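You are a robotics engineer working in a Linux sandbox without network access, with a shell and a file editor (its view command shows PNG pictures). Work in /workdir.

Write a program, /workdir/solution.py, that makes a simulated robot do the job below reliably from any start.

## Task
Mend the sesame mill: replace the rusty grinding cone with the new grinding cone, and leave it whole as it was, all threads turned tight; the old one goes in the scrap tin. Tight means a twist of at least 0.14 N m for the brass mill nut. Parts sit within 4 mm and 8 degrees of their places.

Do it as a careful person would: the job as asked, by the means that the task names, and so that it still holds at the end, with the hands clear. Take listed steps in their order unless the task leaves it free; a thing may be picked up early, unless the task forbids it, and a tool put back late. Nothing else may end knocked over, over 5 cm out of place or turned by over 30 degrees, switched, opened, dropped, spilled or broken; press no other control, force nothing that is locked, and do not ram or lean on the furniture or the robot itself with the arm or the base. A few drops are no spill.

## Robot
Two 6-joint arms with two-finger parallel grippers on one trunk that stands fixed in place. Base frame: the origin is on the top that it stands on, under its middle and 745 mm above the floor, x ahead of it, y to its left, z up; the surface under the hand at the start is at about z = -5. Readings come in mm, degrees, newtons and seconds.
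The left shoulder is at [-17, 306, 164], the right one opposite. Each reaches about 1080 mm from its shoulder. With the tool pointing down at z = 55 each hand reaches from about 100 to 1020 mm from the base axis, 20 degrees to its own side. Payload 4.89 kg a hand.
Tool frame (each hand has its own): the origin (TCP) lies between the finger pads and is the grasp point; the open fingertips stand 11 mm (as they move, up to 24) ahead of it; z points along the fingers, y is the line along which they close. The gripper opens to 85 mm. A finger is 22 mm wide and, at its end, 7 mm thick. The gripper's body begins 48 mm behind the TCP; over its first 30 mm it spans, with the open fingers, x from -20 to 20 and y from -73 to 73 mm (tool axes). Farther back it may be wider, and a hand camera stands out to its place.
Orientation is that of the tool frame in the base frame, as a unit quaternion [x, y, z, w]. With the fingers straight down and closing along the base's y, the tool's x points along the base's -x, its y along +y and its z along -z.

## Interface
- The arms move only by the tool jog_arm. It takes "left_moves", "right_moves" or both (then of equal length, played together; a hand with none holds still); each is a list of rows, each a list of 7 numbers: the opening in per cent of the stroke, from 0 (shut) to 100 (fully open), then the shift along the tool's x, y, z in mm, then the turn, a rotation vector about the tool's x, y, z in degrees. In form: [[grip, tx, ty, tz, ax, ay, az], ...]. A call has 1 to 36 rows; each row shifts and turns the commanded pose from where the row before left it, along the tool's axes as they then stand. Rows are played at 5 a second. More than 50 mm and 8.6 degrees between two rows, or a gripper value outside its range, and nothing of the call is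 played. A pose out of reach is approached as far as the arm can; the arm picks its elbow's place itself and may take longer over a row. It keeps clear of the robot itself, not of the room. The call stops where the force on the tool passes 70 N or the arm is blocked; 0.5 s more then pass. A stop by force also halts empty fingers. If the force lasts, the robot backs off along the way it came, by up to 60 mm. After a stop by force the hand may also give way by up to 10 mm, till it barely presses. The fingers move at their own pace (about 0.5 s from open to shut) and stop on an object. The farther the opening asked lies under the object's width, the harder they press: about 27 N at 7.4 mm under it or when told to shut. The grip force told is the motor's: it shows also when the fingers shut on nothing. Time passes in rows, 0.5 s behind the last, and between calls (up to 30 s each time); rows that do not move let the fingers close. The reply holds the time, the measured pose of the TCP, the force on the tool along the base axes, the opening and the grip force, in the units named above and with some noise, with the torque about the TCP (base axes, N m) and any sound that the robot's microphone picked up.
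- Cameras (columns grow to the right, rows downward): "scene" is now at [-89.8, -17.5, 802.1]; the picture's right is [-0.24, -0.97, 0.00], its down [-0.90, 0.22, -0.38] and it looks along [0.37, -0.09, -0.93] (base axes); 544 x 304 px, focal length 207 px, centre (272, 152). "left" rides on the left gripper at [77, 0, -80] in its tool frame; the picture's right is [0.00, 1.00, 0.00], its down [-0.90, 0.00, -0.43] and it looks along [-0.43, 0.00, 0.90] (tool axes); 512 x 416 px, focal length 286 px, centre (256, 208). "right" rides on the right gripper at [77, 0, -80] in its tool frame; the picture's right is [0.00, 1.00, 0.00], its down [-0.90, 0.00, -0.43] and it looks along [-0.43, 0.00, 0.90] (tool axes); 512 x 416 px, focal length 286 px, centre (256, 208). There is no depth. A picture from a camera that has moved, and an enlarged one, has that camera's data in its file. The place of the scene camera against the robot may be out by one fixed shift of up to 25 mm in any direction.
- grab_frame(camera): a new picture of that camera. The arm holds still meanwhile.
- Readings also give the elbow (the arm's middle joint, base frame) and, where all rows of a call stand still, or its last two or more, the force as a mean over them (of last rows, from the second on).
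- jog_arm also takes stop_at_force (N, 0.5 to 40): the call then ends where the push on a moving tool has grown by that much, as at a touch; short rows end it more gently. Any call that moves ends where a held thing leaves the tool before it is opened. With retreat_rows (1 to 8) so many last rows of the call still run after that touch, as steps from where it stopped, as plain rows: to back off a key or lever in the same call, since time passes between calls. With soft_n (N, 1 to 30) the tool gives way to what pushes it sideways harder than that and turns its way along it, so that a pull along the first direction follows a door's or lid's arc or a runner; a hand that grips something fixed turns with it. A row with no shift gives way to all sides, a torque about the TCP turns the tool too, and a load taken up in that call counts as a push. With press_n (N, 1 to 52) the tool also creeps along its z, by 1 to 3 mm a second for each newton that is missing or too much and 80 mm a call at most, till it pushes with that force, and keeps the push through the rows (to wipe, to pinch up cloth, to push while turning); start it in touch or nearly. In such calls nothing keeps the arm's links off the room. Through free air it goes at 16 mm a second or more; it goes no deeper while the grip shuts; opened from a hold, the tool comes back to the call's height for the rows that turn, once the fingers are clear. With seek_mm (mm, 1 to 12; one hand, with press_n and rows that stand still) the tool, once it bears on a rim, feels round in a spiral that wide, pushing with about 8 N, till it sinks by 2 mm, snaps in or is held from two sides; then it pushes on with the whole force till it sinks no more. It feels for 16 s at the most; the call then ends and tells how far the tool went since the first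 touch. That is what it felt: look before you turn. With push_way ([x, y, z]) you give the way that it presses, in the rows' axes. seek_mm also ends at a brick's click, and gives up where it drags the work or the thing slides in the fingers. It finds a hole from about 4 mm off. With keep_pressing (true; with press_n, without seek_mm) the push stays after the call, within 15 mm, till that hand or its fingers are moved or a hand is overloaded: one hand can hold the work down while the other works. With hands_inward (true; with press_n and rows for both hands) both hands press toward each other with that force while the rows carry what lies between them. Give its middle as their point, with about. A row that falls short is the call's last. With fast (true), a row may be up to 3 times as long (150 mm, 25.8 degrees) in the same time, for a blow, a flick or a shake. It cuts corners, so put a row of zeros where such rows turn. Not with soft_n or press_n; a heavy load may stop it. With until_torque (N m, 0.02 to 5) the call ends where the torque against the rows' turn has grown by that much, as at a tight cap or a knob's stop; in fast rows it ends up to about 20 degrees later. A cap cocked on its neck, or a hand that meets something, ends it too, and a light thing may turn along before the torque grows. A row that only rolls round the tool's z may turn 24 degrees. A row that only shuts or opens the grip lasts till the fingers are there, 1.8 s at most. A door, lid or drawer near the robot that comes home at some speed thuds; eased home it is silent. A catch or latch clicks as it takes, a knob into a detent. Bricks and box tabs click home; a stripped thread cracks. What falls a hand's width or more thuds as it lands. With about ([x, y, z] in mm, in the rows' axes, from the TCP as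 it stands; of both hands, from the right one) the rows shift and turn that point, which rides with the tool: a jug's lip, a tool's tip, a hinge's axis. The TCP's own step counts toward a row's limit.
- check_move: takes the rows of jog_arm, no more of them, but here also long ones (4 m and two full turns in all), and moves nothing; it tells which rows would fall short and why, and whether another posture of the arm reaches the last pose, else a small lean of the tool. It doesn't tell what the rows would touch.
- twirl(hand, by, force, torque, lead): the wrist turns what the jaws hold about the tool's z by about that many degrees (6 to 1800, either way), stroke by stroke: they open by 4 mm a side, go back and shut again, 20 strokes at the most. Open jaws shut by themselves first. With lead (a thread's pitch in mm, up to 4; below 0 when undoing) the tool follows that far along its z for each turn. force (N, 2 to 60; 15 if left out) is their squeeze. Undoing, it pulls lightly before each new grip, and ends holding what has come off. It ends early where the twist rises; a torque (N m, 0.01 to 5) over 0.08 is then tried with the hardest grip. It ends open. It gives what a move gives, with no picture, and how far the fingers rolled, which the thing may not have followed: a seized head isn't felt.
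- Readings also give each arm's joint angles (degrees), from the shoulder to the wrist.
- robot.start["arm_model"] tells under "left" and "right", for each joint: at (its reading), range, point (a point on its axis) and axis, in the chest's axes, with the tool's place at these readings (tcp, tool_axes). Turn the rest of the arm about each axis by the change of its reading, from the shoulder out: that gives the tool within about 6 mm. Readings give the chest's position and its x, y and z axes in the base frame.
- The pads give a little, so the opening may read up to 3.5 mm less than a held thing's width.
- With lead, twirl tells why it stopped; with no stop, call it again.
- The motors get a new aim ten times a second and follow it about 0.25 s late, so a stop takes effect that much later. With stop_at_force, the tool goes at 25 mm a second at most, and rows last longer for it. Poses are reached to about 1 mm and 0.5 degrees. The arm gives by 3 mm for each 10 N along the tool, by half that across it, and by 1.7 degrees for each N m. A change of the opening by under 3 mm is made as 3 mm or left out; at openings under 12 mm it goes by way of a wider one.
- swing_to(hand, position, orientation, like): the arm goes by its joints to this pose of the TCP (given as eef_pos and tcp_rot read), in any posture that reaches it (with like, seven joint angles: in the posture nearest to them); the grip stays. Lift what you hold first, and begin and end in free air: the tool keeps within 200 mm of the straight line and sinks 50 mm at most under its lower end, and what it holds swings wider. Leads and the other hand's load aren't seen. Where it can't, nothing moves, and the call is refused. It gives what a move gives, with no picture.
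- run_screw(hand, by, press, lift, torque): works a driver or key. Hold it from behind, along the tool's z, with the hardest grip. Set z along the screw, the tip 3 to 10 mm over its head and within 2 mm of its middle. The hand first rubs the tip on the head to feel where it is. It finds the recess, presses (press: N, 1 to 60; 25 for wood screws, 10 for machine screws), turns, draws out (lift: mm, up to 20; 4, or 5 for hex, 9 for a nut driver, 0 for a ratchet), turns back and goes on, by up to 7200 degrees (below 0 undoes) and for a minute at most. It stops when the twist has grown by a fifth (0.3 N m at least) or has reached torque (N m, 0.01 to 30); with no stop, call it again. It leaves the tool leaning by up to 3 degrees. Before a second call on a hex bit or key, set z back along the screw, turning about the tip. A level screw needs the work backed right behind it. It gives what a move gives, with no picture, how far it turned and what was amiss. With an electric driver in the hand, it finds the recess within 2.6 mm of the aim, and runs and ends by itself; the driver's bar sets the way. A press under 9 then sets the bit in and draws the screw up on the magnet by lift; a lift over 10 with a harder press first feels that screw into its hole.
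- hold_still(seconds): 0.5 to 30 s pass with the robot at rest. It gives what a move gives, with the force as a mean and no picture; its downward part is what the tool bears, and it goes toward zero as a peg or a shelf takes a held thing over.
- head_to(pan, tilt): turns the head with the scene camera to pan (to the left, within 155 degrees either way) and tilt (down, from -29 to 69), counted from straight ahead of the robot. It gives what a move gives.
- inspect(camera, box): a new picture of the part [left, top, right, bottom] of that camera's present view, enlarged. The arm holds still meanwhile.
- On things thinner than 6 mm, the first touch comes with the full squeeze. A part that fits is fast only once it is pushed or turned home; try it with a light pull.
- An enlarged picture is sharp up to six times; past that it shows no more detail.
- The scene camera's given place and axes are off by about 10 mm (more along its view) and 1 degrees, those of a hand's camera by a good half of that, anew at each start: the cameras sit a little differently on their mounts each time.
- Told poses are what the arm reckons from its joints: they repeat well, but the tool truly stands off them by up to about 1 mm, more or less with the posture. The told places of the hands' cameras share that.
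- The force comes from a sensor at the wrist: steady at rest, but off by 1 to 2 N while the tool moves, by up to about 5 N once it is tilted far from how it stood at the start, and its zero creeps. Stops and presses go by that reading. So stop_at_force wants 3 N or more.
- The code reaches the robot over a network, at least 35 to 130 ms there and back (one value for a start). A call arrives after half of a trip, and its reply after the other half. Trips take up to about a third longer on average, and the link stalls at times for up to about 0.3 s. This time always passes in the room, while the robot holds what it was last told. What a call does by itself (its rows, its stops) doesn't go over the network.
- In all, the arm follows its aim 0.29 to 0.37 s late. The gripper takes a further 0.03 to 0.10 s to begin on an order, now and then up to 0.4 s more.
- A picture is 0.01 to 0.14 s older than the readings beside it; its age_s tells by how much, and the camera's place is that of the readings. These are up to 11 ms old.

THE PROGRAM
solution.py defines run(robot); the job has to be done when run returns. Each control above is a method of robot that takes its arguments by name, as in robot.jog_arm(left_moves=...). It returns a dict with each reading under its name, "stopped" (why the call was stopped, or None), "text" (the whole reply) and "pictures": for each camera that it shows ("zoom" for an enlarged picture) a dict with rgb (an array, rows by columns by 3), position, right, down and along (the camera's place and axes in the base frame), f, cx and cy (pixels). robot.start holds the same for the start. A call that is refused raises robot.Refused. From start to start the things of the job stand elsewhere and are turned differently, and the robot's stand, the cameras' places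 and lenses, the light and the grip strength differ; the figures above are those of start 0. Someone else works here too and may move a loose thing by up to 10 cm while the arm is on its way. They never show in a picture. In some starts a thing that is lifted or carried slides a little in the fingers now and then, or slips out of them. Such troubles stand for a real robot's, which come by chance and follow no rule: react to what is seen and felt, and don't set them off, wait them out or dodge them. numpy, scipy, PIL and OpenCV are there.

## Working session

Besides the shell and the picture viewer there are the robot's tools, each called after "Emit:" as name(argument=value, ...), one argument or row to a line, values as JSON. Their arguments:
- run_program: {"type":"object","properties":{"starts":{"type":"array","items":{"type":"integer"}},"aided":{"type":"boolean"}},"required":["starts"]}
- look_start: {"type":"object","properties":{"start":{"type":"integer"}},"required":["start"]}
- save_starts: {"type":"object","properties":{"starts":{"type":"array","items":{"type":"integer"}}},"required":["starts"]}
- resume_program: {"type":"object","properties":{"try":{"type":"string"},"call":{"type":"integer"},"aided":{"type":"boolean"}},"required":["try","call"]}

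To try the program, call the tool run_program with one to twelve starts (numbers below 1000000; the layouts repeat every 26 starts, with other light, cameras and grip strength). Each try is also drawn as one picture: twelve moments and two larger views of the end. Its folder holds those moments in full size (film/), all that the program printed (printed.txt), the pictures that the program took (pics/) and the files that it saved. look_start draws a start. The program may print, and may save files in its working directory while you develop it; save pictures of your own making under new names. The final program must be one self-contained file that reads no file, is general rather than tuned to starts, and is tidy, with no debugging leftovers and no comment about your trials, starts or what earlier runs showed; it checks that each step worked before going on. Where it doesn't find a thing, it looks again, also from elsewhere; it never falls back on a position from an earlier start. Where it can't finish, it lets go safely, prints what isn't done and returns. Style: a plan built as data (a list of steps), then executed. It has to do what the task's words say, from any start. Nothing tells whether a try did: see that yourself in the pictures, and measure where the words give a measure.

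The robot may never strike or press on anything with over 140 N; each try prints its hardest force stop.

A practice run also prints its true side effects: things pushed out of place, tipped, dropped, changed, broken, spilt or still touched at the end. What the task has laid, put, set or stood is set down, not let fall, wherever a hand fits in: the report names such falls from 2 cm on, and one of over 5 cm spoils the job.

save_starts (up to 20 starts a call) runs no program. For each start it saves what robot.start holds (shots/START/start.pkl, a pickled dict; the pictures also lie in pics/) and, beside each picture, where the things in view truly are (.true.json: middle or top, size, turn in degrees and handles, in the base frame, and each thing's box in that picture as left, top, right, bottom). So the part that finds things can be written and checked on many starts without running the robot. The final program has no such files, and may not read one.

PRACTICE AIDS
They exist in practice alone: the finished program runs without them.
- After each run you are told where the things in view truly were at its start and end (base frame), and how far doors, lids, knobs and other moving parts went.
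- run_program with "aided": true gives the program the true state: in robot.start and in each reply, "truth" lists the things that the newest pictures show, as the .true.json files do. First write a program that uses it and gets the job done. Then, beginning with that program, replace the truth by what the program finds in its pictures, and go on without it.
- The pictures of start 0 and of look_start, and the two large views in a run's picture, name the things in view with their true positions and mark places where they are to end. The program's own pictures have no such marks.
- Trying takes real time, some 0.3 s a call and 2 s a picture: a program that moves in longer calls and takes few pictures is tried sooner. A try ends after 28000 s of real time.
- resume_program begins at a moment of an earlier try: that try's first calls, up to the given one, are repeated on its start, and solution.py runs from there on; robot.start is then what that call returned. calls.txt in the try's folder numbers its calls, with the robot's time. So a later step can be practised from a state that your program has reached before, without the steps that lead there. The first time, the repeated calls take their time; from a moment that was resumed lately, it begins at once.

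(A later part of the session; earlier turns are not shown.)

```bash
cd /workdir && cat src/d_arm.py src/f_move.py
```

```text
from c_view import *

# ---------------------------------------------------------------- the robot

UPPER_ARM, FOREARM, WRIST_ASIDE, WRIST_AHEAD, HAND_LENGTH = 425.0, 392.0, 134.0, 100.0, 242.0
ROLL_LIMIT = 165.0
STROKE = 85.0
UP = np.array([0.0, 0.0, 1.0])
MAST = Shape(screens=[lathe((56, -10), (56, 90), sides=12), block((-120, 62), (-32, 32), (60, 130)),
                      np.vstack([ring(24, 120, 8, x=-15), ring(26, 740, 8, x=-140)])])


class Setback(Exception):
    """Something did not go as meant; the step may be tried again."""


class Cramped(Setback):
    """The arm at work lacks room; the other one may have more."""


class Link:
    """The robot's controls and its newest readings."""

    def __init__(self, robot):
        self.robot, self.readings = robot, dict(robot.start)

    def call(self, control, **arguments):
        try:
            reply = getattr(self.robot, control)(**arguments)
        except self.robot.Refused as refusal:
            raise Setback(f'{control} was refused: {refusal}') from refusal
        self.readings.update(reply)
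        return reply


def fingertip(opening):
    return np.sqrt(57.5 ** 2 - (opening / 2 - 5.5) ** 2) - 32.5


def finger_shape(opening):
    half, tip = opening / 2, fingertip(opening)
    return Shape(screens=[block((-x, x), (side * half, side * y), zs) for side in (1, -1) for x, y, zs in (
        (12, half + 8, (tip - 40, tip)), (12, half + 20, (tip - 40, tip - 4)), (18, 75, (-70, tip - 30)))])


def hand_balls(opening):
    """Rows of (x, y, z, radius) in the tool frame that fill fingers, gripper, camera and last wrist link."""
    half, tip = opening / 2, fingertip(opening)
    finger = [(x, half + 3.5, z, 4.5) for x in (-7.5, 7.5) for z in (tip - 4, tip - 12)]
    finger += [(x, half + 6, tip - 22, 7.5) for x in (-4, 4)]
    finger += [(0, half + 17, tip - 53, 17), (0, half / 2 + 36, -52, 20)]
    body = [(0, 0, -75, 30), (0, 0, -110, 42), (0, 0, -150, 44), (0, 0, -195, 46), (0, 0, -250, 52),
            (82, 0, -92, 35), (48, 0, -125, 26)]
    return np.array(finger + [(x, -y, z, radius) for x, y, z, radius in finger] + body)


def between(start, end, share):
    pose = start @ turn(*share * rotvec(inv(start) @ end))
    pose[:3, 3] += share * (end - start)[:3, 3]
    return pose


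def divided(start, end, length, angle):
    count = int(max(apart(start, end) / length, norm(rotvec(inv(start) @ end)) / angle)) + 1
    return [between(start, end, (k + 1) / count) for k in range(count)]


class Arm:
    """One arm. A stance is the TCP's x, y, z and the wrist's pitch, lean and roll; snags are stances where it stuck."""

    def __init__(self, link, name):
        self.link, self.name, self.side = link, name, 1 if name == 'right' else -1
        self.shoulder = np.add(link.readings['chest position'], link.readings['arm_model'][name]['point'][0])
        self.camera = Camera(name, link.readings['pictures'][name], lambda: self.pose)
        self.aim, self.opening, self.snags = self.pose, min(self.width, STROKE), []

    def reading(self, name):
        return np.array(self.link.readings[f'{self.name}_{name}'], float)

    @property
    def width(self):
        return float(self.reading('grip_width'))

    @property
    def pose(self):
        pose = shift(*self.reading('eef_pos'))
        pose[:3, :3] = Rotation.from_quat(self.reading('tcp_rot')).as_matrix()
        return pose

    def plane(self, points, aside):
        """Forward and inward axes of the arm when the points lie that far beside its plane."""
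        x, y = np.moveaxis(points[..., :2] - self.shoulder[:2], -1, 0)
        heading = np.arctan2(y, x) - self.side * np.arcsin(np.clip(aside / np.hypot(x, y), -1, 1))
        forward = np.stack([np.cos(heading), np.sin(heading), 0 * heading], -1)
        return forward, self.side * np.cross(UP, forward)

    def stance(self, pose):
        x, y, z, place = pose[:3].T
        forward, inward = self.plane(place - HAND_LENGTH * z, WRIST_ASIDE)
        pitch = np.arctan2(-z @ forward, -z[2])
        ahead = np.cos(pitch) * forward - np.sin(pitch) * UP
        return np.r_[place, np.degrees([pitch, np.arcsin(z @ inward), np.arctan2(ahead @ y, -ahead @ x)])]

    def postures(self, stances):
        """For each stance: the tool's pose, balls that fill the links, and the degrees left to any joint's end."""
        place, (pitch, lean, roll) = stances[:, :3], np.radians(stances[:, 3:].T[..., None])
        forward, inward = self.plane(place, WRIST_ASIDE + HAND_LENGTH * np.sin(lean[:, 0]))
        ahead = np.cos(pitch) * forward - np.sin(pitch) * UP
        z = np.sin(lean) * inward - np.cos(lean) * (np.sin(pitch) * forward + np.cos(pitch) * UP)
        x = -np.cos(roll) * ahead - np.sin(roll) * np.cross(z, ahead)
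        tools = np.tile(np.eye(4), (len(stances), 1, 1))
        tools[:, :3] = np.stack([x, np.cross(z, x), z, place], -1)
        wrist = place - HAND_LENGTH * z - WRIST_AHEAD * ahead - WRIST_ASIDE * inward - self.shoulder
        span = np.maximum(norm(wrist), 1.0)
        bend = np.arccos(np.clip((span ** 2 - UPPER_ARM ** 2 - FOREARM ** 2) / (2 * UPPER_ARM * FOREARM), -1, 1))
        raised = (np.arctan2((wrist * forward).sum(1), wrist[:, 2])
                  - np.arctan2(FOREARM * np.sin(bend), UPPER_ARM + FOREARM * np.cos(bend)))
        elbow = UPPER_ARM * (np.sin(raised)[:, None] * forward + np.cos(raised)[:, None] * UP)
        links = [(0 * elbow - 110 * UP, 76), (0 * elbow, 68), (80 * inward, 61), (150 * inward, 61)]
        links += [(194 * inward + x * forward + y * UP, 20) for x, y, _ in ring(41, 0, 8) if y < 1]
        links += [(share * elbow + 138 * inward, 58) for share in (0.17, 0.33, 0.5, 0.67, 0.83)]
        links += [(elbow + aside * inward, 68) for aside in (152, 80, 7)]
        links += [(elbow + share * (wrist - elbow) + 7 * inward, 50) for share in (0.2, 0.36, 0.52, 0.68, 0.84)]
        links += [(wrist + aside * inward + out * ahead, 50) for aside, out in ((-5, 0), (65, 0), (134, -12), (134, 50))]
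        balls = np.stack([np.c_[self.shoulder + centres, np.full(len(stances), radius)] for centres, radius in links], 1)
        raised, bend, pitch, lean, roll = np.degrees([raised, bend, pitch[:, 0], lean[:, 0], roll[:, 0]])
        slack = np.min([raised + 90, 160 - bend, bend - 10, raised + bend - pitch + 60, 70 - abs(lean),
                        ROLL_LIMIT - abs(roll), 180 - 100 * abs((wrist * inward).sum(1))], axis=0)
        return tools, balls, slack

    def jog(self, poses, turning=8.5, **options):
        """Goes through the poses, each in one row if a row can be that long; tells whether an asked-for stop came."""
        while poses:
            poses = [pose for start, end in zip([self.aim, *poses], poses) for pose in divided(start, end, 49, turning)]
            way, poses = [self.aim, *poses[:36]], poses[36:]
            steps = [inv(before) @ after for before, after in zip(way, way[1:])]
            rows = [np.r_[100 * self.opening / STROKE, step[:3, 3], rotvec(step)].round(4).tolist() for step in steps]
            stopped = self.link.call('jog_arm', **{f'{self.name}_moves': rows}, **options)['stopped']
            self.reckon(way[0], way[-1], stopped or 'press_n' in options)
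            if stopped and 'asked' not in stopped and 'seek_mm' not in options:
                if 'left the tool' not in stopped:
                    self.snags.append(self.stance(self.pose))
                raise Setback(stopped)
            if stopped:
                return True
        return False

    def reckon(self, start, end, astray):
        """Rows count from the commanded pose, which is not told: blends the pose asked for with the one measured."""
        measured = self.pose
        self.aim = between(end, measured, 1.0 if norm(rotvec(inv(end) @ measured)) > 1.5 else 0.15)
        trust = 1.0 if astray or apart(end, measured) > 3 else 0.25 + min(apart(start, end) / 600, 0.5)
        self.aim[:3, 3] = between(end, measured, trust)[:3, 3]

    def glide(self, goal, speed=120.0, rest=0, **options):
        """Goes straight to a pose at so many mm a second, then stands still for some rows."""
        return self.jog(divided(self.aim, goal, speed / 5, 6) + [goal] * rest, **options)

    def settle(self, goal, tolerance=0.3):
        for _ in range(6):
            self.glide(goal)
            if norm((self.pose - goal)[:2, 3]) < tolerance:
                return

    def roll(self, angle, pace=22.0, lead=0.0, **options):
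        """Turns about the tool's axis by pace degrees a row, advancing by lead for each full turn."""
        count = int(abs(angle) / pace) + 1
        turned = np.linspace(0, angle, count + 1)[1:]
        return self.jog([self.aim @ shift(z=lead * part / 360) @ turn(z=part) for part in turned], 23, **options)

    def grip(self, opening):
        self.opening = float(np.clip(opening, 0, STROKE))
        self.jog([self.aim] * 2)

    def feel(self):
        """The force and the torque on the tool at rest, along the base axes."""
        self.jog([self.aim] * 3)
        return self.reading('force'), self.reading('moment')
from e_world import *

# ---------------------------------------------------------------- moving clear of everything

OVERHEAD = 300.0


def least_gap(obstacle, balls):
    return (obstacle.distance(balls[..., :3]) - balls[..., 3]).min(-1)


def crowding(bench, arm, stances, obstacles, load=True):
    """For each stance, the least gap to an obstacle or a joint's end, and a cost.

    The cost grows as any gap shrinks, where the arm enters room that is not known to be free, and near snags.
    """
    links, hand, slack = bench.balls(arm, stances, load)
    moving, trunk = np.concatenate([links[:, 2:], hand], 1), links[:, None, :14]
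    gaps = [least_gap(MAST, moving) - 10, *(least_gap(obstacle, moving) for obstacle in obstacles)]
    gaps.append((moving[..., 2] - moving[..., 3]).min(1) - bench.ground.level)
    gaps.append((norm(hand[:, :, None, :3] - trunk[..., :3]) - hand[:, :, None, 3] - trunk[..., 3]).min((1, 2)))
    gaps = np.array([*gaps, 2 * slack])
    costs = np.exp(-np.maximum(gaps, -50) / 12).sum(0) + 3 * ramp(gaps[0], 14, 4)
    costs += 3 * ramp(least_gap(bench.ground, np.concatenate([links[:, -8:], hand], 1)), 30, -60)
    outside = (beyond(bench.ground.walls, moving) + moving[..., 3]).max(1)
    costs += 3 * np.maximum(outside / 35 + 1, 0) ** 2 + 30 * ramp(outside, -8, 15)
    for snag in arm.snags:
        costs += 19 * ramp(norm(links - arm.postures(snag[None])[1])[:, -8:].mean(1), 120, 30)
    return gaps.min(0), costs


def rate(bench, arm, poses, but=(), start=None):
    """For each pose, the cost of having the hand there and of turning it so; infinite where it has no room."""
    stances = np.array([arm.stance(pose) for pose in poses])
    gaps, costs = crowding(bench, arm, stances, bench.obstacles(arm, but), load=False)
    turning = abs(stances - arm.stance(arm.aim if start is None else start))[:, 3:].sum(1)
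    reached = abs(arm.postures(stances)[0] - poses).max((1, 2)) < 0.01
    return np.where(reached & (gaps > -3) & (costs < 36), costs + 6 * ramp(gaps, 1.5, -3) + turning / 600, np.inf)


def cheapest(options, costs, purpose):
    if min(costs, default=np.inf) == np.inf:
        raise Cramped(f'the hand has no room to {purpose}')
    return options[int(np.argmin(costs))]


def stepped(corners, fineness=1):
    """The stances, one a row, along straight legs between corners, with a halt at each."""
    legs = [corners[0][None]]
    for start, end in zip(corners, corners[1:]):
        rows = int(np.ceil(max(norm((end - start)[:3]) / 42, abs(end - start)[3:].sum() / 8 + norm((end - start)[:2]) / 60)))
        if rows:
            legs += [np.linspace(start, end, rows * fineness + 1)[1:], np.tile(end, (fineness, 1))]
    return np.vstack(legs)


def ways(arm, start, end):
    yield [start, end]
    outward = ((start + end) / 2)[:2] - arm.shoulder[:2]
    for height in (130, 200, 270, 340, 410, 480):
        if height > min(start[2], end[2]):
            up, over = (np.r_[stance[:2], max(stance[2], height), stance[3:]] for stance in (start, end))
            yield [start, up, over, end]
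            for place in (arm.shoulder[:2] + 450 * outward / norm(outward), arm.shoulder[:2] + (300, 300 * arm.side)):
                yield [start, up, np.r_[place, height, start[3:]], np.r_[place, height, end[3:]], over, end]


def best_way(bench, arm, candidates, obstacles):
    """The cheapest list of corners along which nothing is touched, with its cost; loads are kept low."""
    best = np.inf, None
    for corners in candidates:
        stances = stepped(corners, 3)
        if 0.05 * len(stances) < best[0]:
            gaps, costs = crowding(bench, arm, stances, obstacles)
            ends = min(gaps[0], gaps[-1], 8)
            cost = (costs + 0.05 + bool(bench.held) * stances[:, 2] / 3000).sum() + 10 * max(ends - gaps.min(), 0)
            if gaps.min() > min(ends, 0) - 4 and cost < best[0]:
                best = cost, corners
    return best


def follow(arm, corners):
    if corners is None:
        raise Cramped(f'the {arm.name} arm has no clear way')
    poses = list(arm.postures(stepped(corners))[0])
    arm.jog(poses[1:] or poses)
    if apart(arm.pose, poses[-1]) > 5:
        arm.snags.append(corners[-1])
        raise Setback(f'the {arm.name} hand fell short of its goal')


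def make_way(bench, swept):
    """Moves the idle arm off the room that the working arm needs, and as far as may be from over the mill."""
    idle = bench.idle
    start = idle.stance(idle.aim)
    over_mill = Balls(*(np.r_[bench.mill.pose[:2, 3], height, 120] for height in (290, 400, 510)))

    def room(stance, needed=swept):
        return least_gap(needed, np.concatenate(bench.balls(idle, stance[None])[:2], 1))[0]

    def hindrance(stance):
        return 300 * np.exp(-room(stance) / 30) + 100 * np.exp(-max(room(stance, over_mill), 0) / 40)

    if room(start) > 60:
        return
    options = [(hindrance(start) - 10, [start])]
    for heading, (reach, height) in product(range(-70, 71, 10), ((220, 450), (220, 580), (380, 580), (170, 710))):
        place = idle.shoulder + apply(turn(z=idle.side * heading), (reach, idle.side * WRIST_ASIDE, 0))
        end = np.r_[place[:2], height, 0, 0, start[5]]
        if room(end) > room(start):
            corners = [start, np.r_[start[:2], max(start[2], 400), start[3:]], end]
            cost, _ = best_way(bench, idle, [corners], [*bench.standing(), bench.body(bench.arm)])
            options.append((cost / 3 + hindrance(end), corners))
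    corners = min(options, key=lambda option: option[0])[1]
    if room(corners[-1]) < 5:
        raise Cramped(f'the {idle.name} arm cannot get out of the way')
    if len(corners) > 1:
        follow(idle, corners)


def travel(bench, pose, then=()):
    """Brings the working hand to a pose; then lists poses that it will go on to, which also need room."""
    arm = bench.arm
    _, corners = best_way(bench, arm, ways(arm, arm.stance(arm.aim), arm.stance(pose)), bench.obstacles(arm))
    if corners is not None:
        stances = np.vstack([stepped(corners), *map(arm.stance, then)])
        make_way(bench, Balls(*bench.balls(arm, stances)[:2]))
    follow(arm, corners)


def facing(arm, point, distance, wrist):
    """The tool's pose that has the point that far ahead of it, with this pitch, lean and roll."""
    return arm.postures(np.r_[point, wrist][None])[0][0] @ shift(z=-distance)


def all_round(arm, point):
    return [facing(arm, point, 0, (0, 0, roll)) for roll in range(-150, 151, 30)]


def hover(bench, point):
    """Brings the hand high over a point, or near there, turned as suits the arm; tells whether there was room."""
    over = np.r_[point[:2], OVERHEAD + 80 * bool(bench.held)]
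    for spots in ([over], over + ring(110, 0, 8)):
        poses = [pose for spot in spots for pose in all_round(bench.arm, spot)]
        costs = rate(bench, bench.arm, poses)
        if min(costs) < 5:
            with suppress(Cramped):
                travel(bench, poses[int(np.argmin(costs))])
                return True
    return False
```

```bash
cd /workdir && cat src/h_steps.py
```

```text
from g_look import *

# ---------------------------------------------------------------- where parts go

MOST_LEAN = 66.0


class Aside:
    """Bare table near the mill."""

    name, most_slant, count, choice = 'on the table', 20, 6, 60

    @classmethod
    def goals(cls, bench, part):
        """Poses at spots well apart from each other, with room for the part to reach out along x; handiest first."""
        ground, arm = bench.ground, bench.arm
        edge = signed_distance(~ground.bare)
        gap = np.min([thing.distance(ground.points + 15 * UP) for thing in bench.standing(but=[part])], axis=0)
        room = np.where((edge > 20) & (gap > 30), np.minimum(edge + 20, gap), -np.inf)
        spots = ground.points[::3, ::3][room[::3, ::3] > 0]
        spots = spots[norm(spots - bench.mill.pose[:3, 3]) < 550]
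        if not len(spots):
            raise Setback(f'there is no room on the table for the {part.name}')
        cost = (norm(spots - bench.mill.pose[:3, 3]) + abs(norm(spots - arm.shoulder) - EASY_REACH) / 3
                + 2 * np.maximum(beyond(ground.outline, spots) + 180, 0)
                + sum(3 * np.maximum(330 - norm((spots - side.shoulder)[:, :2]), 0) for side in (arm, bench.idle)))
        for height in (25, 25 + HOVER):
            stances = np.c_[spots + (part.kind.waist + height) * UP, np.zeros((len(spots), 3))]
            gaps, costs = crowding(bench, arm, stances, bench.obstacles(arm, [part]), load=False)
            cost += 200 * costs + 1000 * (gaps < 0)
        options = []
        length = np.linspace(0, cls.extent(part.kind.shape) - 15, 5)
        for yaw in range(0, 360, 30):
            least = look_up(room, spots[:, None] + np.outer(length, turn(z=yaw)[:3, 0])).min(1)
            totals = cost + 6 * np.maximum(100 - least, 0)
            for _ in range(cls.count):
                best = spots[totals.argmin()]
                options.append((totals.min(), shift(*best) @ turn(z=yaw)))
                totals[norm(spots - best) < 80] = np.inf
        options.sort(key=lambda option: option[0])
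        return [pose for total, pose in options if total <= options[0][0] + cls.choice]

    @staticmethod
    def extent(shape):
        return shape.corners[:, 0].max()

    @staticmethod
    def recheck(bench, part, goal):
        bench.ground.update(bench.picture(bench.arm.camera))
        return goal if look_up(bench.ground.bare, apply(goal, 0.9 * part.kind.shape.points)).mean() > 0.9 else None

    @staticmethod
    def entry(part):
        return 0.0

    @staticmethod
    def holds(bench, part):
        return not bench.on_mill(part.pose) and tilt_of(part.pose) < 10


class Interim(Aside):
    """Bare table anywhere, for a part that is held aslant; it is laid down if it cannot be stood up that way."""

    most_slant, count, choice = 180, 24, 700

    @staticmethod
    def extent(shape):
        return shape.corners.max()


class InTin:
    """The floor of the scrap tin."""

    name, most_slant = 'in the scrap tin', 50

    @staticmethod
    def goals(bench, part):
        return [bench.tin.pose @ shift(x, y, TIN_FLOOR) @ turn(z=yaw)
                for x, y, yaw in product((-12, 12), (-5, 5), range(0, 360, 30))]

    @staticmethod
    def recheck(bench, part, goal):
        return follow_up(bench, bench.tin, goal)

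    @staticmethod
    def entry(part):
        return 0.0

    @staticmethod
    def holds(bench, part):
        return bench.in_tin(part.middle)


class OnMill:
    """The part's seat on the spindle."""

    name, most_slant = 'on the mill', 12

    @staticmethod
    def goals(bench, part):
        seat = bench.seat(part) @ shift(z=NUT_TRAVEL if part is bench.nut else 0)
        return [seat @ turn(z=yaw) for yaw in range(0, 360, part.kind.symmetry)]

    @staticmethod
    def recheck(bench, part, goal):
        goal = follow_up(bench, bench.mill, goal)
        if goal is not None and part is bench.crank:
            arm, cone = bench.arm, bench.new_cone
            arm.glide(arm.aim @ shift(-30, 30, -10), rest=1)
            bench.note(cone, measure(bench, arm.camera, cone, [cone.pose @ turn(z=yaw) for yaw in cone.kind.yaws], 4)[0])
            square = inv(goal) @ cone.pose @ shift(z=100)
            goal = goal @ shift(*square[:2, 3]) @ turn(z=wrap(yaw_of(square), 90))
        return goal

    @staticmethod
    def entry(part):
        return part.kind.entry

    @staticmethod
    def holds(bench, part):
        offset = inv(bench.seat(part)) @ part.pose
        return (norm(offset[:2, 3]) < 3 and -3 < offset[2, 3] < 3 + (NUT_TRAVEL if part is bench.nut else 0)
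                and tilt_of(offset) < 7.5 and (part is not bench.crank or abs(yaw_of(offset)) < 4))


def follow_up(bench, thing, goal):
    """The goal as it has moved with the thing that it belongs to, or None if that has gone far."""
    before = thing.pose
    if not confirm(bench, thing):
        find(bench, thing)
        return None
    return thing.pose @ inv(before) @ goal if apart(before, thing.pose) < 20 else None


# ---------------------------------------------------------------- handling

HOVER = 80.0
CLEAR = 45.0
GUARD = 10.0
EMPTY = 7.0
Bite = namedtuple('Bite', 'x z play cost')
BITES = [Bite(0, 12, 14, 0), Bite(0, 18, 7, 4), Bite(-8, 18, 7, 5), Bite(8, 18, 7, 5)]
Grasp = namedtuple('Grasp', 'tool width opening cost')


def keep_hold(bench):
    part = bench.held
    part.pose = bench.arm.pose @ bench.hold
    if bench.arm.width < EMPTY:
        bench.held = None
        part.lose()
        raise Setback(f'the {part.name} has slipped out of the fingers')


def measure_hold(bench):
    """Looks how the part lies in the fingers, where it may have slid, swung or turned; tells whether it was seen."""
    keep_hold(bench)
    part, tool = bench.held, bench.arm.pose
    pivot = tool @ shift(z=16)
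    swung = [pivot @ turn(y=swing) @ inv(pivot) @ part.pose for swing in (0, -4, 4, -8, 8, -14, 14, -20, 20)]
    spins = [0] if part is bench.crank else [0, -22.5, 22.5, 45]
    slid = [shift(z=-slide) @ pose @ turn(z=spin) for slide, pose, spin in product(range(0, 41, 5), swung[:3], spins)]
    best = None, SEEN
    for poses in (swung, slid):
        if best[1] < 0.55:
            view = bench.close_up(bench.arm.camera, part, poses[:3] if poses is swung else poses, 10)
            best = max(best, match(view, part.kind.shape, poses, 8, (5, 1, 5, 0.5, 5, 1), tool), key=lambda fit: fit[1])
    if best[0] is not None:
        bench.hold, part.pose = inv(bench.arm.pose) @ best[0], best[0]
    return best[0] is not None


def slant(grasp):
    """The angle between the tool and the axis of the part that it holds."""
    return 180 - tilt_of(grasp)


def righted(kind, grasp):
    """How a part in this grasp is set down, lest the hand come too low: upright, lying along x, or overturned."""
    square = turn(z=np.degrees(np.arctan2(*grasp[:2, 1])))
    lying = [turn(y=tilt_of(kind.rests[1][0])) @ turn(z=yaw) @ square for yaw in (0, 180)]
    attitude = min(UPRIGHT, *lying, kind.rests[-1][0], key=lambda option: max(slant(option @ grasp), MOST_LEAN))
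    return shift(z=-kind.lowest(attitude)) @ attitude


def grasps(kind, pose, bites=BITES):
    """Ways to take a part, as deep as what it lies on and is to rest on allows; tool is a pose in the part's frame.

    A bite tells where on the pads the part's waist is, and by how much the fingers open wider than that.
    """
    for bite, (rank, waist) in product(bites, enumerate(kind.waists)):
        opening, reach = waist.width + bite.play, fingertip(waist.width)
        tips, hand = oblong(11, waist.width / 2 + 7, reach), hand_balls(opening)
        swings = sorted({wrap(way * angle) for angle in waist.slants for way in (1, -1)}, key=abs)
        for swing, yaw in product(swings, waist.sides):
            tool = shift(waist.x, 0, waist.z) @ turn(z=yaw) @ turn(y=180 + swing) @ shift(-bite.x, 0, -bite.z)
            if abs((pose @ tool)[2, 1]) > 0.38:
                continue
            rests = [shift(z=-kind.lowest(pose)) @ pose, righted(kind, tool)]
            for rest in rests:
                tool = shift(*rest[2, :3] * max(0, 2.5 - apply(rest @ tool, tips)[:, 2].min())) @ tool
            centres, (x, _, z) = apply(tool, hand[:, :3]), apply(inv(tool), (waist.x, 0, waist.z))
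            gaps = np.minimum(apply(rests[1], centres)[:, 2], kind.distance(centres)) - hand[:, 3]
            if gaps.min() > -2 and abs(x) < 11 and z < reach - 2 and all(slant(rest @ tool) < MOST_LEAN for rest in rests):
                yield Grasp(tool, waist.width, opening, bite.cost + 3 * rank ** 2)


def first_stop(grasp, place):
    """A part that is held too much aslant is set on the table, to be taken anew."""
    return place if slant(grasp) <= place.most_slant else Interim


def rate_visits(bench, part, tools, start=None):
    """For each pose of the tool at a part, the cost of being there and of backing straight off."""
    return sum(rate(bench, bench.arm, [tool @ shift(z=-back) for tool in tools], [part], start) for back in (0, HOVER))


def rate_carry(bench, part, grasp, goals):
    """The cost of taking a part with this grasp, and of setting it down at the best of the goals."""
    tool, rest = part.pose @ grasp, righted(part.kind, grasp)
    astride_spindle = bench.on_mill(part.pose) and tool[:2, 2] @ (apply(tool, 15 * UP) - bench.mill.middle)[:2] > 3
    cost = np.inf if astride_spindle else rate_visits(bench, part, [tool])[0]
    if cost < np.inf:
        cost += rate_visits(bench, part, [goal @ rest @ grasp for goal in goals], tool).min()
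    leaning = (slant(grasp) > 1) + (slant(tool) / 45) ** 2 + (slant(rest @ grasp) / 55) ** 2
    cost += 10 * sum(apart(tool, balk) < 15 and abs(np.diag(inv(tool) @ balk)).min() > 0.975 for balk in part.balks)
    return cost + leaning + 10 * abs(tool[2, 1]) + tilt_of(rest) / 4


def choose_grasp(bench, part, place):
    """The grasp that leaves the hand most room, both where it takes the part and where it sets it down."""
    arm, kind = bench.arm, part.kind
    options, costs = list(grasps(kind, part.pose)), []
    goals = lru_cache(lambda stop: stop.goals(bench, part))
    detour = 1 + rate_visits(bench, part, all_round(arm, apply(goals(place)[0], (0, 0, kind.waist + 25)))).min()
    for grasp in options:
        arm.opening, stop = grasp.opening, first_stop(grasp.tool, place)
        cost = grasp.cost + (stop is not place) * min(detour, 50)
        if cost < min(costs, default=np.inf):
            cost += rate_carry(bench, part, grasp.tool, goals(stop))
        costs.append(cost)
    return cheapest(options, costs, f'take the {part.name}')


def choose_goal(bench, part, place, rest):
    """The goal with most room for the hand, now and when it takes the part anew."""
    goals = place.goals(bench, part)
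    costs = rate_visits(bench, part, [goal @ rest @ inv(bench.hold) for goal in goals])
    if place is Interim:
        later = np.full(len(goals), 50)
        for grasp, *_ in grasps(part.kind, rest, BITES[:1]):
            after = righted(part.kind, grasp)
            if slant(grasp) < 1 or tilt_of(after) < tilt_of(rest) - 45:
                later = np.minimum(later, rate_visits(bench, part, [goal @ rest @ grasp for goal in goals])
                                   + rate_visits(bench, part, [goal @ after @ grasp for goal in goals]).min())
        costs += later + np.linspace(0, 5, len(goals))
    return cheapest(goals, costs, f'set the {part.name} down')


def reach_for(bench, part, place):
    """Finds a part, measures it from close by and brings the open fingers round it; gives the grasp."""
    arm, measured = bench.arm, False
    for _ in range(6):
        if part.pose is None:
            find(bench, part)
        grasp = choose_grasp(bench, part, place)
        tool, arm.opening = part.pose @ grasp.tool, grasp.opening
        threaded = part is bench.nut and bench.on_spindle(part.pose)
        if threaded:
            tool = nut_grip(bench, arm.stance(arm.aim)[5])
        travel(bench, tool @ shift(z=-HOVER), all_round(arm, tool[:3, 3]) if threaded else [tool])
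        if measured or bench.wedged(part):
            if arm.glide(tool, stop_at_force=GUARD) and apart(arm.pose, tool) > 2:
                part.balks.append(tool)
                raise Setback(f'the fingers met something at the {part.name}')
            return grasp
        before = part.middle
        measured = confirm(bench, part) and norm(part.middle - before) < 15
    raise Setback(f'the {part.name} could not be measured')


def take(bench, part, place):
    arm = bench.arm
    grasp = reach_for(bench, part, place)
    mounted = bench.on_mill(part.pose)
    if part is bench.nut and bench.on_spindle(part.pose):
        unscrew(bench)
    bench.hold = inv(arm.pose) @ part.pose
    bench.hold[1, 3] = inv(grasp.tool)[1, 3]
    arm.grip(0)
    if not (EMPTY if bench.wedged(part) else grasp.width - 4) < arm.width < grasp.width + 2.5:
        raise Setback(f'the fingers did not close on the {part.name} as they should')
    bench.held, part.balks = part, []
    if mounted and norm((part.pose - bench.mill.pose)[:2, 3]) > 10:
        arm.glide(arm.aim @ shift(z=-60), stop_at_force=6)
        keep_hold(bench)
    clear = bench.ground.level + CLEAR + mounted * SPINDLE_TOP
    arm.glide(shift(z=clear - part.kind.lowest(part.pose)) @ arm.aim, 60)
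    keep_hold(bench)


def lower(bench, tool, entry):
    """Lowers the held part towards the tool's pose, giving way to side forces; tells whether it bears on something."""
    arm = bench.arm
    if arm.glide(shift(z=entry + 4) @ tool, stop_at_force=GUARD):
        return True
    arm.settle(shift(z=entry + 4) @ tool, 0.3 if entry else 1.5)
    free = arm.feel()[0]
    heights = [*np.linspace(entry - 4, 3, int(entry / 25) + 2)] if entry > 10 else []
    for height in heights + [-1.5, *range(-3, -8 if entry else -20, -2)]:
        for _ in range(4):
            goal = shift(z=height) @ tool
            stopped = arm.glide(goal, 25 if apart(arm.aim, goal) > 12 else 8, stop_at_force=GUARD)
            push = arm.feel()[0] - free
            keep_hold(bench)
            if entry and norm(push[:2]) > max(2.5, push[2]):
                tool = shift(*0.15 * push[:2]) @ tool
            elif push[2] > 2:
                return True
            if not stopped:
                break
        else:
            return True
    return False


def let_go(bench):
    arm, part = bench.arm, bench.held
    part.pose = arm.pose @ bench.hold
    arm.grip(arm.width + 16)
    bench.held = None
    arm.glide(arm.aim @ shift(z=-HOVER))


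def put(bench, part, place):
    """Sets the held part in its place, or on the table if it cannot be seen how it lies in the fingers."""
    arm = bench.arm
    for _ in range(8):
        place = first_stop(bench.hold, place if measure_hold(bench) else Aside)
        entry, rest = place.entry(part), righted(part.kind, inv(bench.hold))
        goal = choose_goal(bench, part, place, rest)
        above = shift(z=CLEAR + (bench.ground.level + SPINDLE_TOP - goal[2, 3] if entry else 0))
        tool = goal @ rest @ inv(bench.hold)
        travel(bench, above @ tool, [tool, tool @ shift(z=-HOVER)])
        goal = place.recheck(bench, part, goal) if measure_hold(bench) or issubclass(place, Aside) else None
        if goal is None:
            continue
        planned, tool = tool, goal @ rest @ inv(bench.hold)
        if apart(planned @ shift(z=-HAND_LENGTH), tool @ shift(z=-HAND_LENGTH)) > 30:
            continue
        arm.glide(above @ tool)
        bears = lower(bench, tool, entry)
        if entry and abs((arm.pose - tool)[2, 3] - entry) < 3:
            arm.jog([arm.aim] * 10, press_n=6, seek_mm=3)
        height = (arm.pose - tool)[2, 3]
        if height > 2.5 and measure_hold(bench):
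            height = (part.pose - goal @ rest)[2, 3]
        if bears and abs(height) < (2.5 if entry else 40):
            if entry and part is bench.crank:
                hub = shift(*goal[:3, 3])
                arm.glide(hub @ turn(z=yaw_of(inv(goal) @ bench.mill.pose)) @ inv(hub) @ arm.aim, rest=1)
            return let_go(bench)
        if issubclass(place, Aside):
            bench.ground.shun(goal[:3, 3])
        arm.glide(above @ goal @ rest @ inv(bench.hold), 60)
    raise Setback(f'the {part.name} would not go {place.name}')


def move_part(bench, name, place):
    part = bench.things[name]
    for _ in range(4):
        if bench.held is not part:
            take(bench, part, place)
        put(bench, part, place)
        if not confirm(bench, part):
            find(bench, part)
        if place.holds(bench, part):
            return
    raise Cramped(f'the {name} is not yet as it should be {place.name}')


def ensure(bench, name, place):
    """Looks whether a part is in its place, and brings it there if it is not."""
    part = bench.things[name]
    if bench.held is not part and (part.pose is None or not (hover(bench, part.middle) and confirm(bench, part, 25))):
        find(bench, part)
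    if bench.held is part or not place.holds(bench, part):
        move_part(bench, name, place)


# ---------------------------------------------------------------- the nut's thread

PITCH = 1.25
SWING = 155.0
TIGHT = 0.22


def nut_grip(bench, roll):
    return facing(bench.arm, bench.nut.pose[:3, 3] + 28.5 * UP, 0, (0, 0, roll))


def wind_back(bench, roll, squeeze):
    """Opens, turns the wrist to that roll and takes the nut again; gives force and torque as felt while open."""
    arm = bench.arm
    arm.grip(NUT.width + 11)
    arm.roll(roll - arm.stance(arm.aim)[5])
    arm.settle(nut_grip(bench, roll), 0.6)
    unloaded = arm.feel()
    arm.grip(squeeze)
    return unloaded


def nut_rise(bench):
    return (bench.nut.pose - bench.seat(bench.nut))[2, 3]


def note_rise(bench, rise):
    bench.nut.pose = bench.seat(bench.nut) @ shift(z=np.clip(rise, 0, NUT_TRAVEL))


def comes_off(arm, unloaded):
    for _ in range(2):
        arm.glide(shift(z=2) @ arm.aim, rest=3)
        if unloaded[2] - arm.reading('force')[2] > 2.5:
            return False
    return True


def unscrew(bench):
    """Turns the nut back, stroke by stroke, till a light pull lifts it."""
    arm = bench.arm
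    note_rise(bench, nut_rise(bench))
    for _ in range(12):
        force, _ = wind_back(bench, SWING, 0 if nut_rise(bench) < 1 else NUT.width - 4.5)
        hold = inv(arm.pose) @ bench.nut.pose
        if abs(arm.width - NUT.width) > 4 or arm.roll(-2 * SWING, lead=PITCH):
            raise Setback('the nut could not be turned')
        note_rise(bench, nut_rise(bench) + PITCH * SWING / 180)
        if comes_off(arm, force):
            bench.nut.pose = arm.pose @ hold
            return
    raise Setback('the nut does not come off its thread')


def move_nut(bench, place):
    """Moves the nut. Should it have fallen into the hopper, the crank is taken off to get at it."""
    nut, crank = bench.nut, bench.crank
    if nut.pose is None:
        find(bench, nut)
    if bench.held is not nut and bench.wedged(nut):
        ensure(bench, 'crank', Aside)
        nut.lose()
    if place is OnMill and (crank.pose is None or not OnMill.holds(bench, crank)):
        ensure(bench, 'nut', Aside)
        move_part(bench, 'crank', OnMill)
    move_part(bench, 'nut', place)


def tighten(bench):
    """Runs the nut down, slowly near its seat, and turns it on till the wrist measures a tight twist."""
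    arm, nut = bench.arm, bench.nut
    reach_for(bench, nut, OnMill)
    note_rise(bench, nut_rise(bench))
    twist = 0.0
    for _ in range(14):
        near = nut_rise(bench) < 2.0
        _, torque = wind_back(bench, -SWING, 0 if near else NUT.width - 4.5)
        stopped = arm.roll(2 * SWING - 15, 6 if near else 22, PITCH, until_torque=0.1)
        note_rise(bench, nut_rise(bench) - PITCH * (arm.stance(arm.pose)[5] + SWING) / 360)
        twist = arm.feel()[1][2] - torque[2]
        for _ in range(24 if stopped or twist > 0.07 else 0):
            if twist < TIGHT and arm.stance(arm.aim)[5] < SWING:
                arm.roll(2.5)
                twist = arm.feel()[1][2] - torque[2]
        if twist >= TIGHT:
            break
    arm.grip(NUT.width + 16)
    arm.glide(shift(z=HOVER) @ arm.aim)
    if twist < TIGHT or not confirm(bench, nut) or apart(nut.pose, bench.seat(nut)) > 2.5:
        raise Setback('the nut is not tight on its seat')
    print(f'The nut is tight: {twist:.2f} N m.')


# ---------------------------------------------------------------- the plan

def recover(bench):
    """After a setback: frees the fingers of what they do not carry, backs the hand away, and doubts what fell on the mill."""
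    arm = bench.arm
    for part in bench.standing(but=[bench.mill]):
        if bench.on_mill(part.pose) and not bench.on_spindle(part.pose):
            part.lose()
    if bench.held:
        with suppress(Setback):
            keep_hold(bench)
    if not bench.held and arm.opening < arm.width - 2:
        arm.grip(arm.width + 16)
    if arm.aim[2, 3] < 260:
        arm.glide(shift(z=HOVER) @ arm.aim, 60)


def withdraw(bench):
    arm = bench.arm
    travel(bench, shift(z=max(380 - arm.aim[2, 3], 0)) @ arm.aim)


def give_up(bench):
    """Sets down what the hand holds: on bare table if there is a way, else gently on what is right under it."""
    arm, part = bench.arm, bench.held
    with suppress(Setback):
        recover(bench)
        if bench.held:
            put(bench, part, Aside)
    if bench.held:
        keep_hold(bench)
        arm.glide(shift(z=bench.ground.level - part.kind.lowest(part.pose)) @ arm.aim, 15, stop_at_force=4)
        let_go(bench)


PLAN = [
    ('find the mill and the scrap tin', survey),
    ('measure the mill', take_bearings),
    ('have the new cone standing ready', ensure, 'new cone', Aside),
    ('unscrew the nut and lay it aside', move_nut, Aside),
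    ('lift off the crank and lay it aside', move_part, 'crank', Aside),
    ('put the rusty cone in the scrap tin', move_part, 'rusty cone', InTin),
    ('fit the new cone', move_part, 'new cone', OnMill),
    ('fit the crank', move_part, 'crank', OnMill),
    ('set the nut on the spindle', move_nut, OnMill),
    ('turn the nut tight', tighten),
    ('see that the rusty cone is still in the scrap tin', ensure, 'rusty cone', InTin),
    ('take the hand away', withdraw),
]
ATTEMPTS = 10


def attempt(bench, action, *arguments):
    cramped = []
    for failures in range(ATTEMPTS):
        try:
            if failures:
                recover(bench)
            pick_arm(bench, cramped)
            action(bench, *arguments)
            return True
        except Setback as setback:
            print(f'Setback: {setback}.')
            cramped += [bench.arm] * isinstance(setback, Cramped)
    return False


def run(robot):
    bench = Bench(robot)
    for number, (title, *step) in enumerate(PLAN):
        if not attempt(bench, *step):
            attempt(bench, give_up)
            print('Not done: ' + '; '.join(left[0] for left in PLAN[number:]) + '.')
            return
        print(f'Done: {title}.')
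```

```bash
cd /workdir && cat src/e_world.py; OMP_NUM_THREADS=1 python dev/kin.py 173 173:674; cat /tmp/k1.py
```

```text
from d_arm import *

# ---------------------------------------------------------------- what is where

CELL = 5.0
GRID = np.stack(np.meshgrid(np.arange(-300, 800, CELL), np.arange(-850, 850, CELL), indexing='ij'), -1)


def signed_distance(mask):
    return CELL * (ndimage.distance_transform_edt(~mask) - ndimage.distance_transform_edt(mask))


def look_up(layer, points):
    cells = np.clip(np.rint((points[..., :2] - GRID[0, 0]) / CELL), 0, np.array(layer.shape) - 1).astype(int)
    return layer[cells[..., 0], cells[..., 1]]


def beyond(bounds, points):
    return (points[..., :2] @ bounds[:, :2].T + bounds[:, 2]).max(-1)


class Ground:
    """The table: its level, where it is bare, and how far each place is from large things that are not table.

    outline bounds the table as far as it was seen, and walls the room as far as it is known to be free.
    """

    def __init__(self):
        self.level, self.outline, self.walls = -5.0, np.zeros((1, 3)), np.array([[0, 0, -500]])
        self.bare, self.room = np.zeros(GRID.shape[:2], bool), np.full(GRID.shape[:2], 500.0)

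    @property
    def points(self):
        return np.dstack([GRID, np.full(GRID.shape[:2], self.level)])

    def seen(self, view, margin):
        return view.unscreened(self.points, margin)

    def coloured(self, view):
        return sample(view.hues['table'], view.pixels(self.points)) > 0.3

    def chart(self, view, things, feet, free):
        """Takes for the table the even areas that reach in between the things and the feet; free are points in the room."""
        shade = cv2.GaussianBlur(np.log(sample(view.smooth, view.pixels(self.points)) + 8), (0, 0), 0.8)
        even = np.hypot(*np.gradient(shade, axis=(0, 1))).max(-1) < 0.025
        areas, _ = ndimage.label(ndimage.binary_erosion(even & self.coloured(view) & self.seen(view, -10)))
        standing = np.vstack([feet, *(apply(thing.pose, thing.kind.bulk.corners) for thing in things)])
        amid = beyond(ConvexHull(standing[:, :2]).equations, GRID) < 0
        self.bare = ndimage.binary_dilation(np.isin(areas, 1 + np.flatnonzero(np.bincount(areas[amid])[1:] > 15)))
        known = self.bare | amid
        self.outline = ConvexHull(GRID[known]).equations
        self.walls = ConvexHull(np.vstack([GRID[known], free[:, :2]])).equations
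        nearest = ndimage.distance_transform_edt(~(known | self.seen(view, 25)), return_indices=True)[1]
        self.room = signed_distance(signed_distance(~known[tuple(nearest)]) < -70) - 55

    def update(self, view):
        self.bare &= ~ndimage.binary_opening(self.seen(view, 15) & ~self.coloured(view))

    def shun(self, point):
        self.bare &= norm(GRID - point[:2]) > 70

    def slide(self, offset):
        self.bare, self.room = (ndimage.shift(layer, offset[:2] / CELL, order=0, mode='nearest')
                                for layer in (self.bare, self.room))
        for bounds in (self.outline, self.walls):
            bounds[:, 2] -= bounds[:, :2] @ offset[:2]

    def likelihood(self, spots):
        """How likely a thing is to be met at these spots: most within the table's outline."""
        within = ((spots[..., :2] > GRID[0, 0]) & (spots[..., :2] < GRID[-1, -1])).all(-1)
        return within * (0.25 + 0.75 * ramp(beyond(self.outline, spots), 40, -20))

    def distance(self, points):
        height = points[..., 2] - self.level
        return np.maximum(look_up(self.room, points) + 0.3 * height, height - 280)


class Thing:
    """A thing of the job and its pose in the base frame, or None while it is not known; balks are grasps that failed."""

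    def __init__(self, name, kind):
        self.name, self.kind, self.pose, self.last_pose, self.balks = name, kind, None, None, []

    def lose(self):
        if self.pose is not None:
            self.pose, self.last_pose = None, self.pose

    @property
    def middle(self):
        return apply(self.pose, self.kind.shape.middle)

    def distance(self, points):
        return self.kind.distance(apply(inv(self.pose), points))


class Bench:
    """All that is known of the robot and the things; arm is the one at work, and held is the part in its hand."""

    def __init__(self, robot):
        self.link = Link(robot)
        self.arm, self.idle = Arm(self.link, 'right'), Arm(self.link, 'left')
        self.head, self.head_offset = Camera('scene', robot.start['pictures']['scene']), np.zeros(3)
        self.ground = Ground()
        self.things = {name: Thing(name, kind) for name, kind in KINDS.items()}
        self.mill, self.tin, self.leaflet, self.nut, self.crank, self.rusty_cone, self.new_cone = self.things.values()
        self.parts = self.nut, self.crank, self.rusty_cone, self.new_cone
        self.held, self.hold = None, np.eye(4)

    def standing(self, but=()):
        return [thing for thing in self.things.values() if thing.pose is not None and thing not in (*but, self.held)]

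    def obstacles(self, arm, but=()):
        """What an arm has to go round: the things, and that much of the other arm as cannot make way."""
        other = self.idle if arm is self.arm else self.arm
        return [*self.standing(but), Balls(*(np.r_[other.shoulder + height * UP, 90] for height in (0, 130, 260)))]

    def seat(self, part):
        return self.mill.pose @ shift(z=part.kind.seat)

    def on_spindle(self, pose):
        local = inv(self.mill.pose) @ pose
        return norm(local[:2, 3]) < 8 and 70 < local[2, 3] < SPINDLE_TOP and tilt_of(pose) < 10

    def on_mill(self, pose):
        """Tells whether a part is up on the mill, be it on the spindle or anyhow in the hopper."""
        local = inv(self.mill.pose) @ pose
        return norm(local[:2, 3]) < 100 and 70 < local[2, 3] < SPINDLE_TOP + 15

    def wedged(self, part):
        """Tells whether a part is the nut, fallen in between the cone and the hopper's wall."""
        return part is self.nut and self.on_mill(part.pose) and (part.pose - self.mill.pose)[2, 3] < HOPPER_TOP

    def in_tin(self, point):
        return self.tin.pose is not None and bool((abs(apply(inv(self.tin.pose), point)[:2]) < (70, 55)).all())

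    def floor(self, point):
        """The level on which a part would rest there."""
        on_board = (abs(apply(inv(self.mill.pose), point)[:2]) < MILL.shape.size[:2] / 2).all()
        return self.ground.level + (TIN_FLOOR if self.in_tin(point) else BOARD_TOP * on_board)

    def note(self, thing, pose):
        """Takes down a thing's new pose, and tells whether there is one; what sits on or in the thing goes along."""
        if pose is None:
            return False
        if thing in (self.mill, self.tin) and thing.pose is not None:
            if abs(wrap(yaw_of(pose) - yaw_of(thing.pose))) > 90:
                pose = pose @ turn(z=180)
            for part in self.standing(but=[thing]):
                if self.on_mill(part.pose) if thing is self.mill else self.in_tin(part.middle):
                    part.pose = pose @ inv(thing.pose) @ part.pose
        thing.pose = pose
        return True

    def balls(self, arm, stances, load=True):
        """For each stance, rows of (x, y, z, radius) that fill the links and the hand, and the joints' slack."""
        tools, links, slack = arm.postures(stances)
        holding = arm is self.arm and self.held
        hand = hand_balls(arm.width if holding else arm.opening)
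        if holding and load:
            points = self.held.kind.shape.points
            points = apply(self.hold, points[::len(points) // 50])
            hand = np.vstack([hand, np.c_[points, np.full(len(points), 4.0)]])
        centres = np.einsum('nij,kj->nki', tools[:, :3, :3], hand[:, :3]) + tools[:, None, :3, 3]
        return links, np.dstack([centres, np.broadcast_to(hand[:, 3], centres.shape[:2])]), slack

    def body(self, arm):
        return Balls(*self.balls(arm, arm.stance(arm.pose)[None])[:2])

    def screens(self, camera, sought):
        mounted = sought in self.parts and sought.pose is not None and self.on_mill(sought.pose)
        screens = [(SPINDLE if mounted and thing is self.mill else thing.kind.bulk, thing.pose)
                   for thing in self.standing(but=[sought])]
        for arm in (self.arm, self.idle):
            if camera is arm.camera:
                links = arm.postures(arm.stance(arm.pose)[None])[1]
                screens += [(Balls(links), np.eye(4)), (finger_shape(arm.width), arm.pose)]
            else:
                screens.append((self.body(arm), np.eye(4)))
        if self.held not in (None, sought):
            screens.append((self.held.kind.bulk, self.arm.pose @ self.hold))
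        return screens + [(MAST, np.eye(4))]

    def picture(self, camera, sought=None, box=None):
        if box is None:
            picture = self.link.call('grab_frame', camera=camera.name)['pictures'][camera.name]
        else:
            picture = self.link.call('inspect', camera=camera.name, box=np.rint(box).astype(int).tolist())['pictures']['zoom']
        if camera is self.head:
            camera.mount = told_pose(picture)
            self.correct_head(0)
        return View(picture, camera, self.screens(camera, sought))

    def correct_head(self, offset):
        self.head_offset += offset
        self.head.error = inv(self.head.mount) @ shift(*self.head_offset) @ self.head.mount

    def turn_head(self, pan, tilt):
        self.link.call('head_to', pan=float(pan), tilt=float(tilt))
        self.picture(self.head)

    def close_up(self, camera, thing, poses, margin):
        points = np.vstack([apply(pose, thing.kind.shape.corners) for pose in poses])
        return self.picture(camera, thing, camera.box(points, margin))
(173, 0) 192s cpu25 Lnu0/0 
(173, 674) 394s cpu42 Lnu0/0 <cra[ 320 -185] r0> Lcr15/15 Lcr15/15 Lcr15/15 Lcr15/15 Lcr15/15 Lcr15/15 Lcr15/15 Lcr15/15 Lcr15/15 Lcr15/15 Lcr15/15 Lcr15/15 Lcr15/15 Lcr15/15 Lcr15/15 Lcr15/15 Lcr15/15 Lcr15/15 Lcr15/15 Lcr15/15 ['Not done: fit the crank; set the nut on the s', 'Setback: the crank is not yet as it should be', 'Setback: the left arm cannot get out of the w']
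import sys; sys.path.insert(0,'/workdir/dev')
from why import *
def go(job):
    N,rob,B,out=dry(job,True); lg=N['let_go']; cnt=[0]; cg=N['choose_grasp']; sl=N['slant']; ch=N['cheapest']; on=[0]
    def cheapest(o,c,p):
        if on[0] and p.startswith('take'):
            c=np.array(c); seen={}
            for g,x in zip(o,c): k=round(sl(g.tool)); seen[k]=min(seen.get(k,np.inf),x)
            print('   ',p,{k:round(float(v),1) for k,v in sorted(seen.items())})
        if on[0] and p.startswith('set'): print('   ',p,len(c),np.sort(c)[:3])
        return ch(o,c,p)
    N['cheapest']=cheapest
    def let_go(b):
        p=b.held; s=sl(b.hold); lg(b); print(b.arm.name,p.name,p.pose[:3,3],'yaw %.0f tilt %.0f slant %.0f'%(yaw_of(p.pose),tilt_of(p.pose),s)); cnt[0]+=on[0]
        if cnt[0]>4: print({t.name:np.r_[t.middle[:2],yaw_of(t.pose)].astype(int).tolist() for t in b.standing()}); raise Stop()
    N['let_go']=let_go
    def pr(a):
        if a.startswith('Setb'): print(a); on[0]=1; cnt[0]+=.5
        if cnt[0]>5: raise Stop()
    N['print']=pr
    try: N['run'](rob)
    except Stop: pass
for a in sys.argv[1:]: print('==',a); go(tuple(map(int,a.split(':'))))
```

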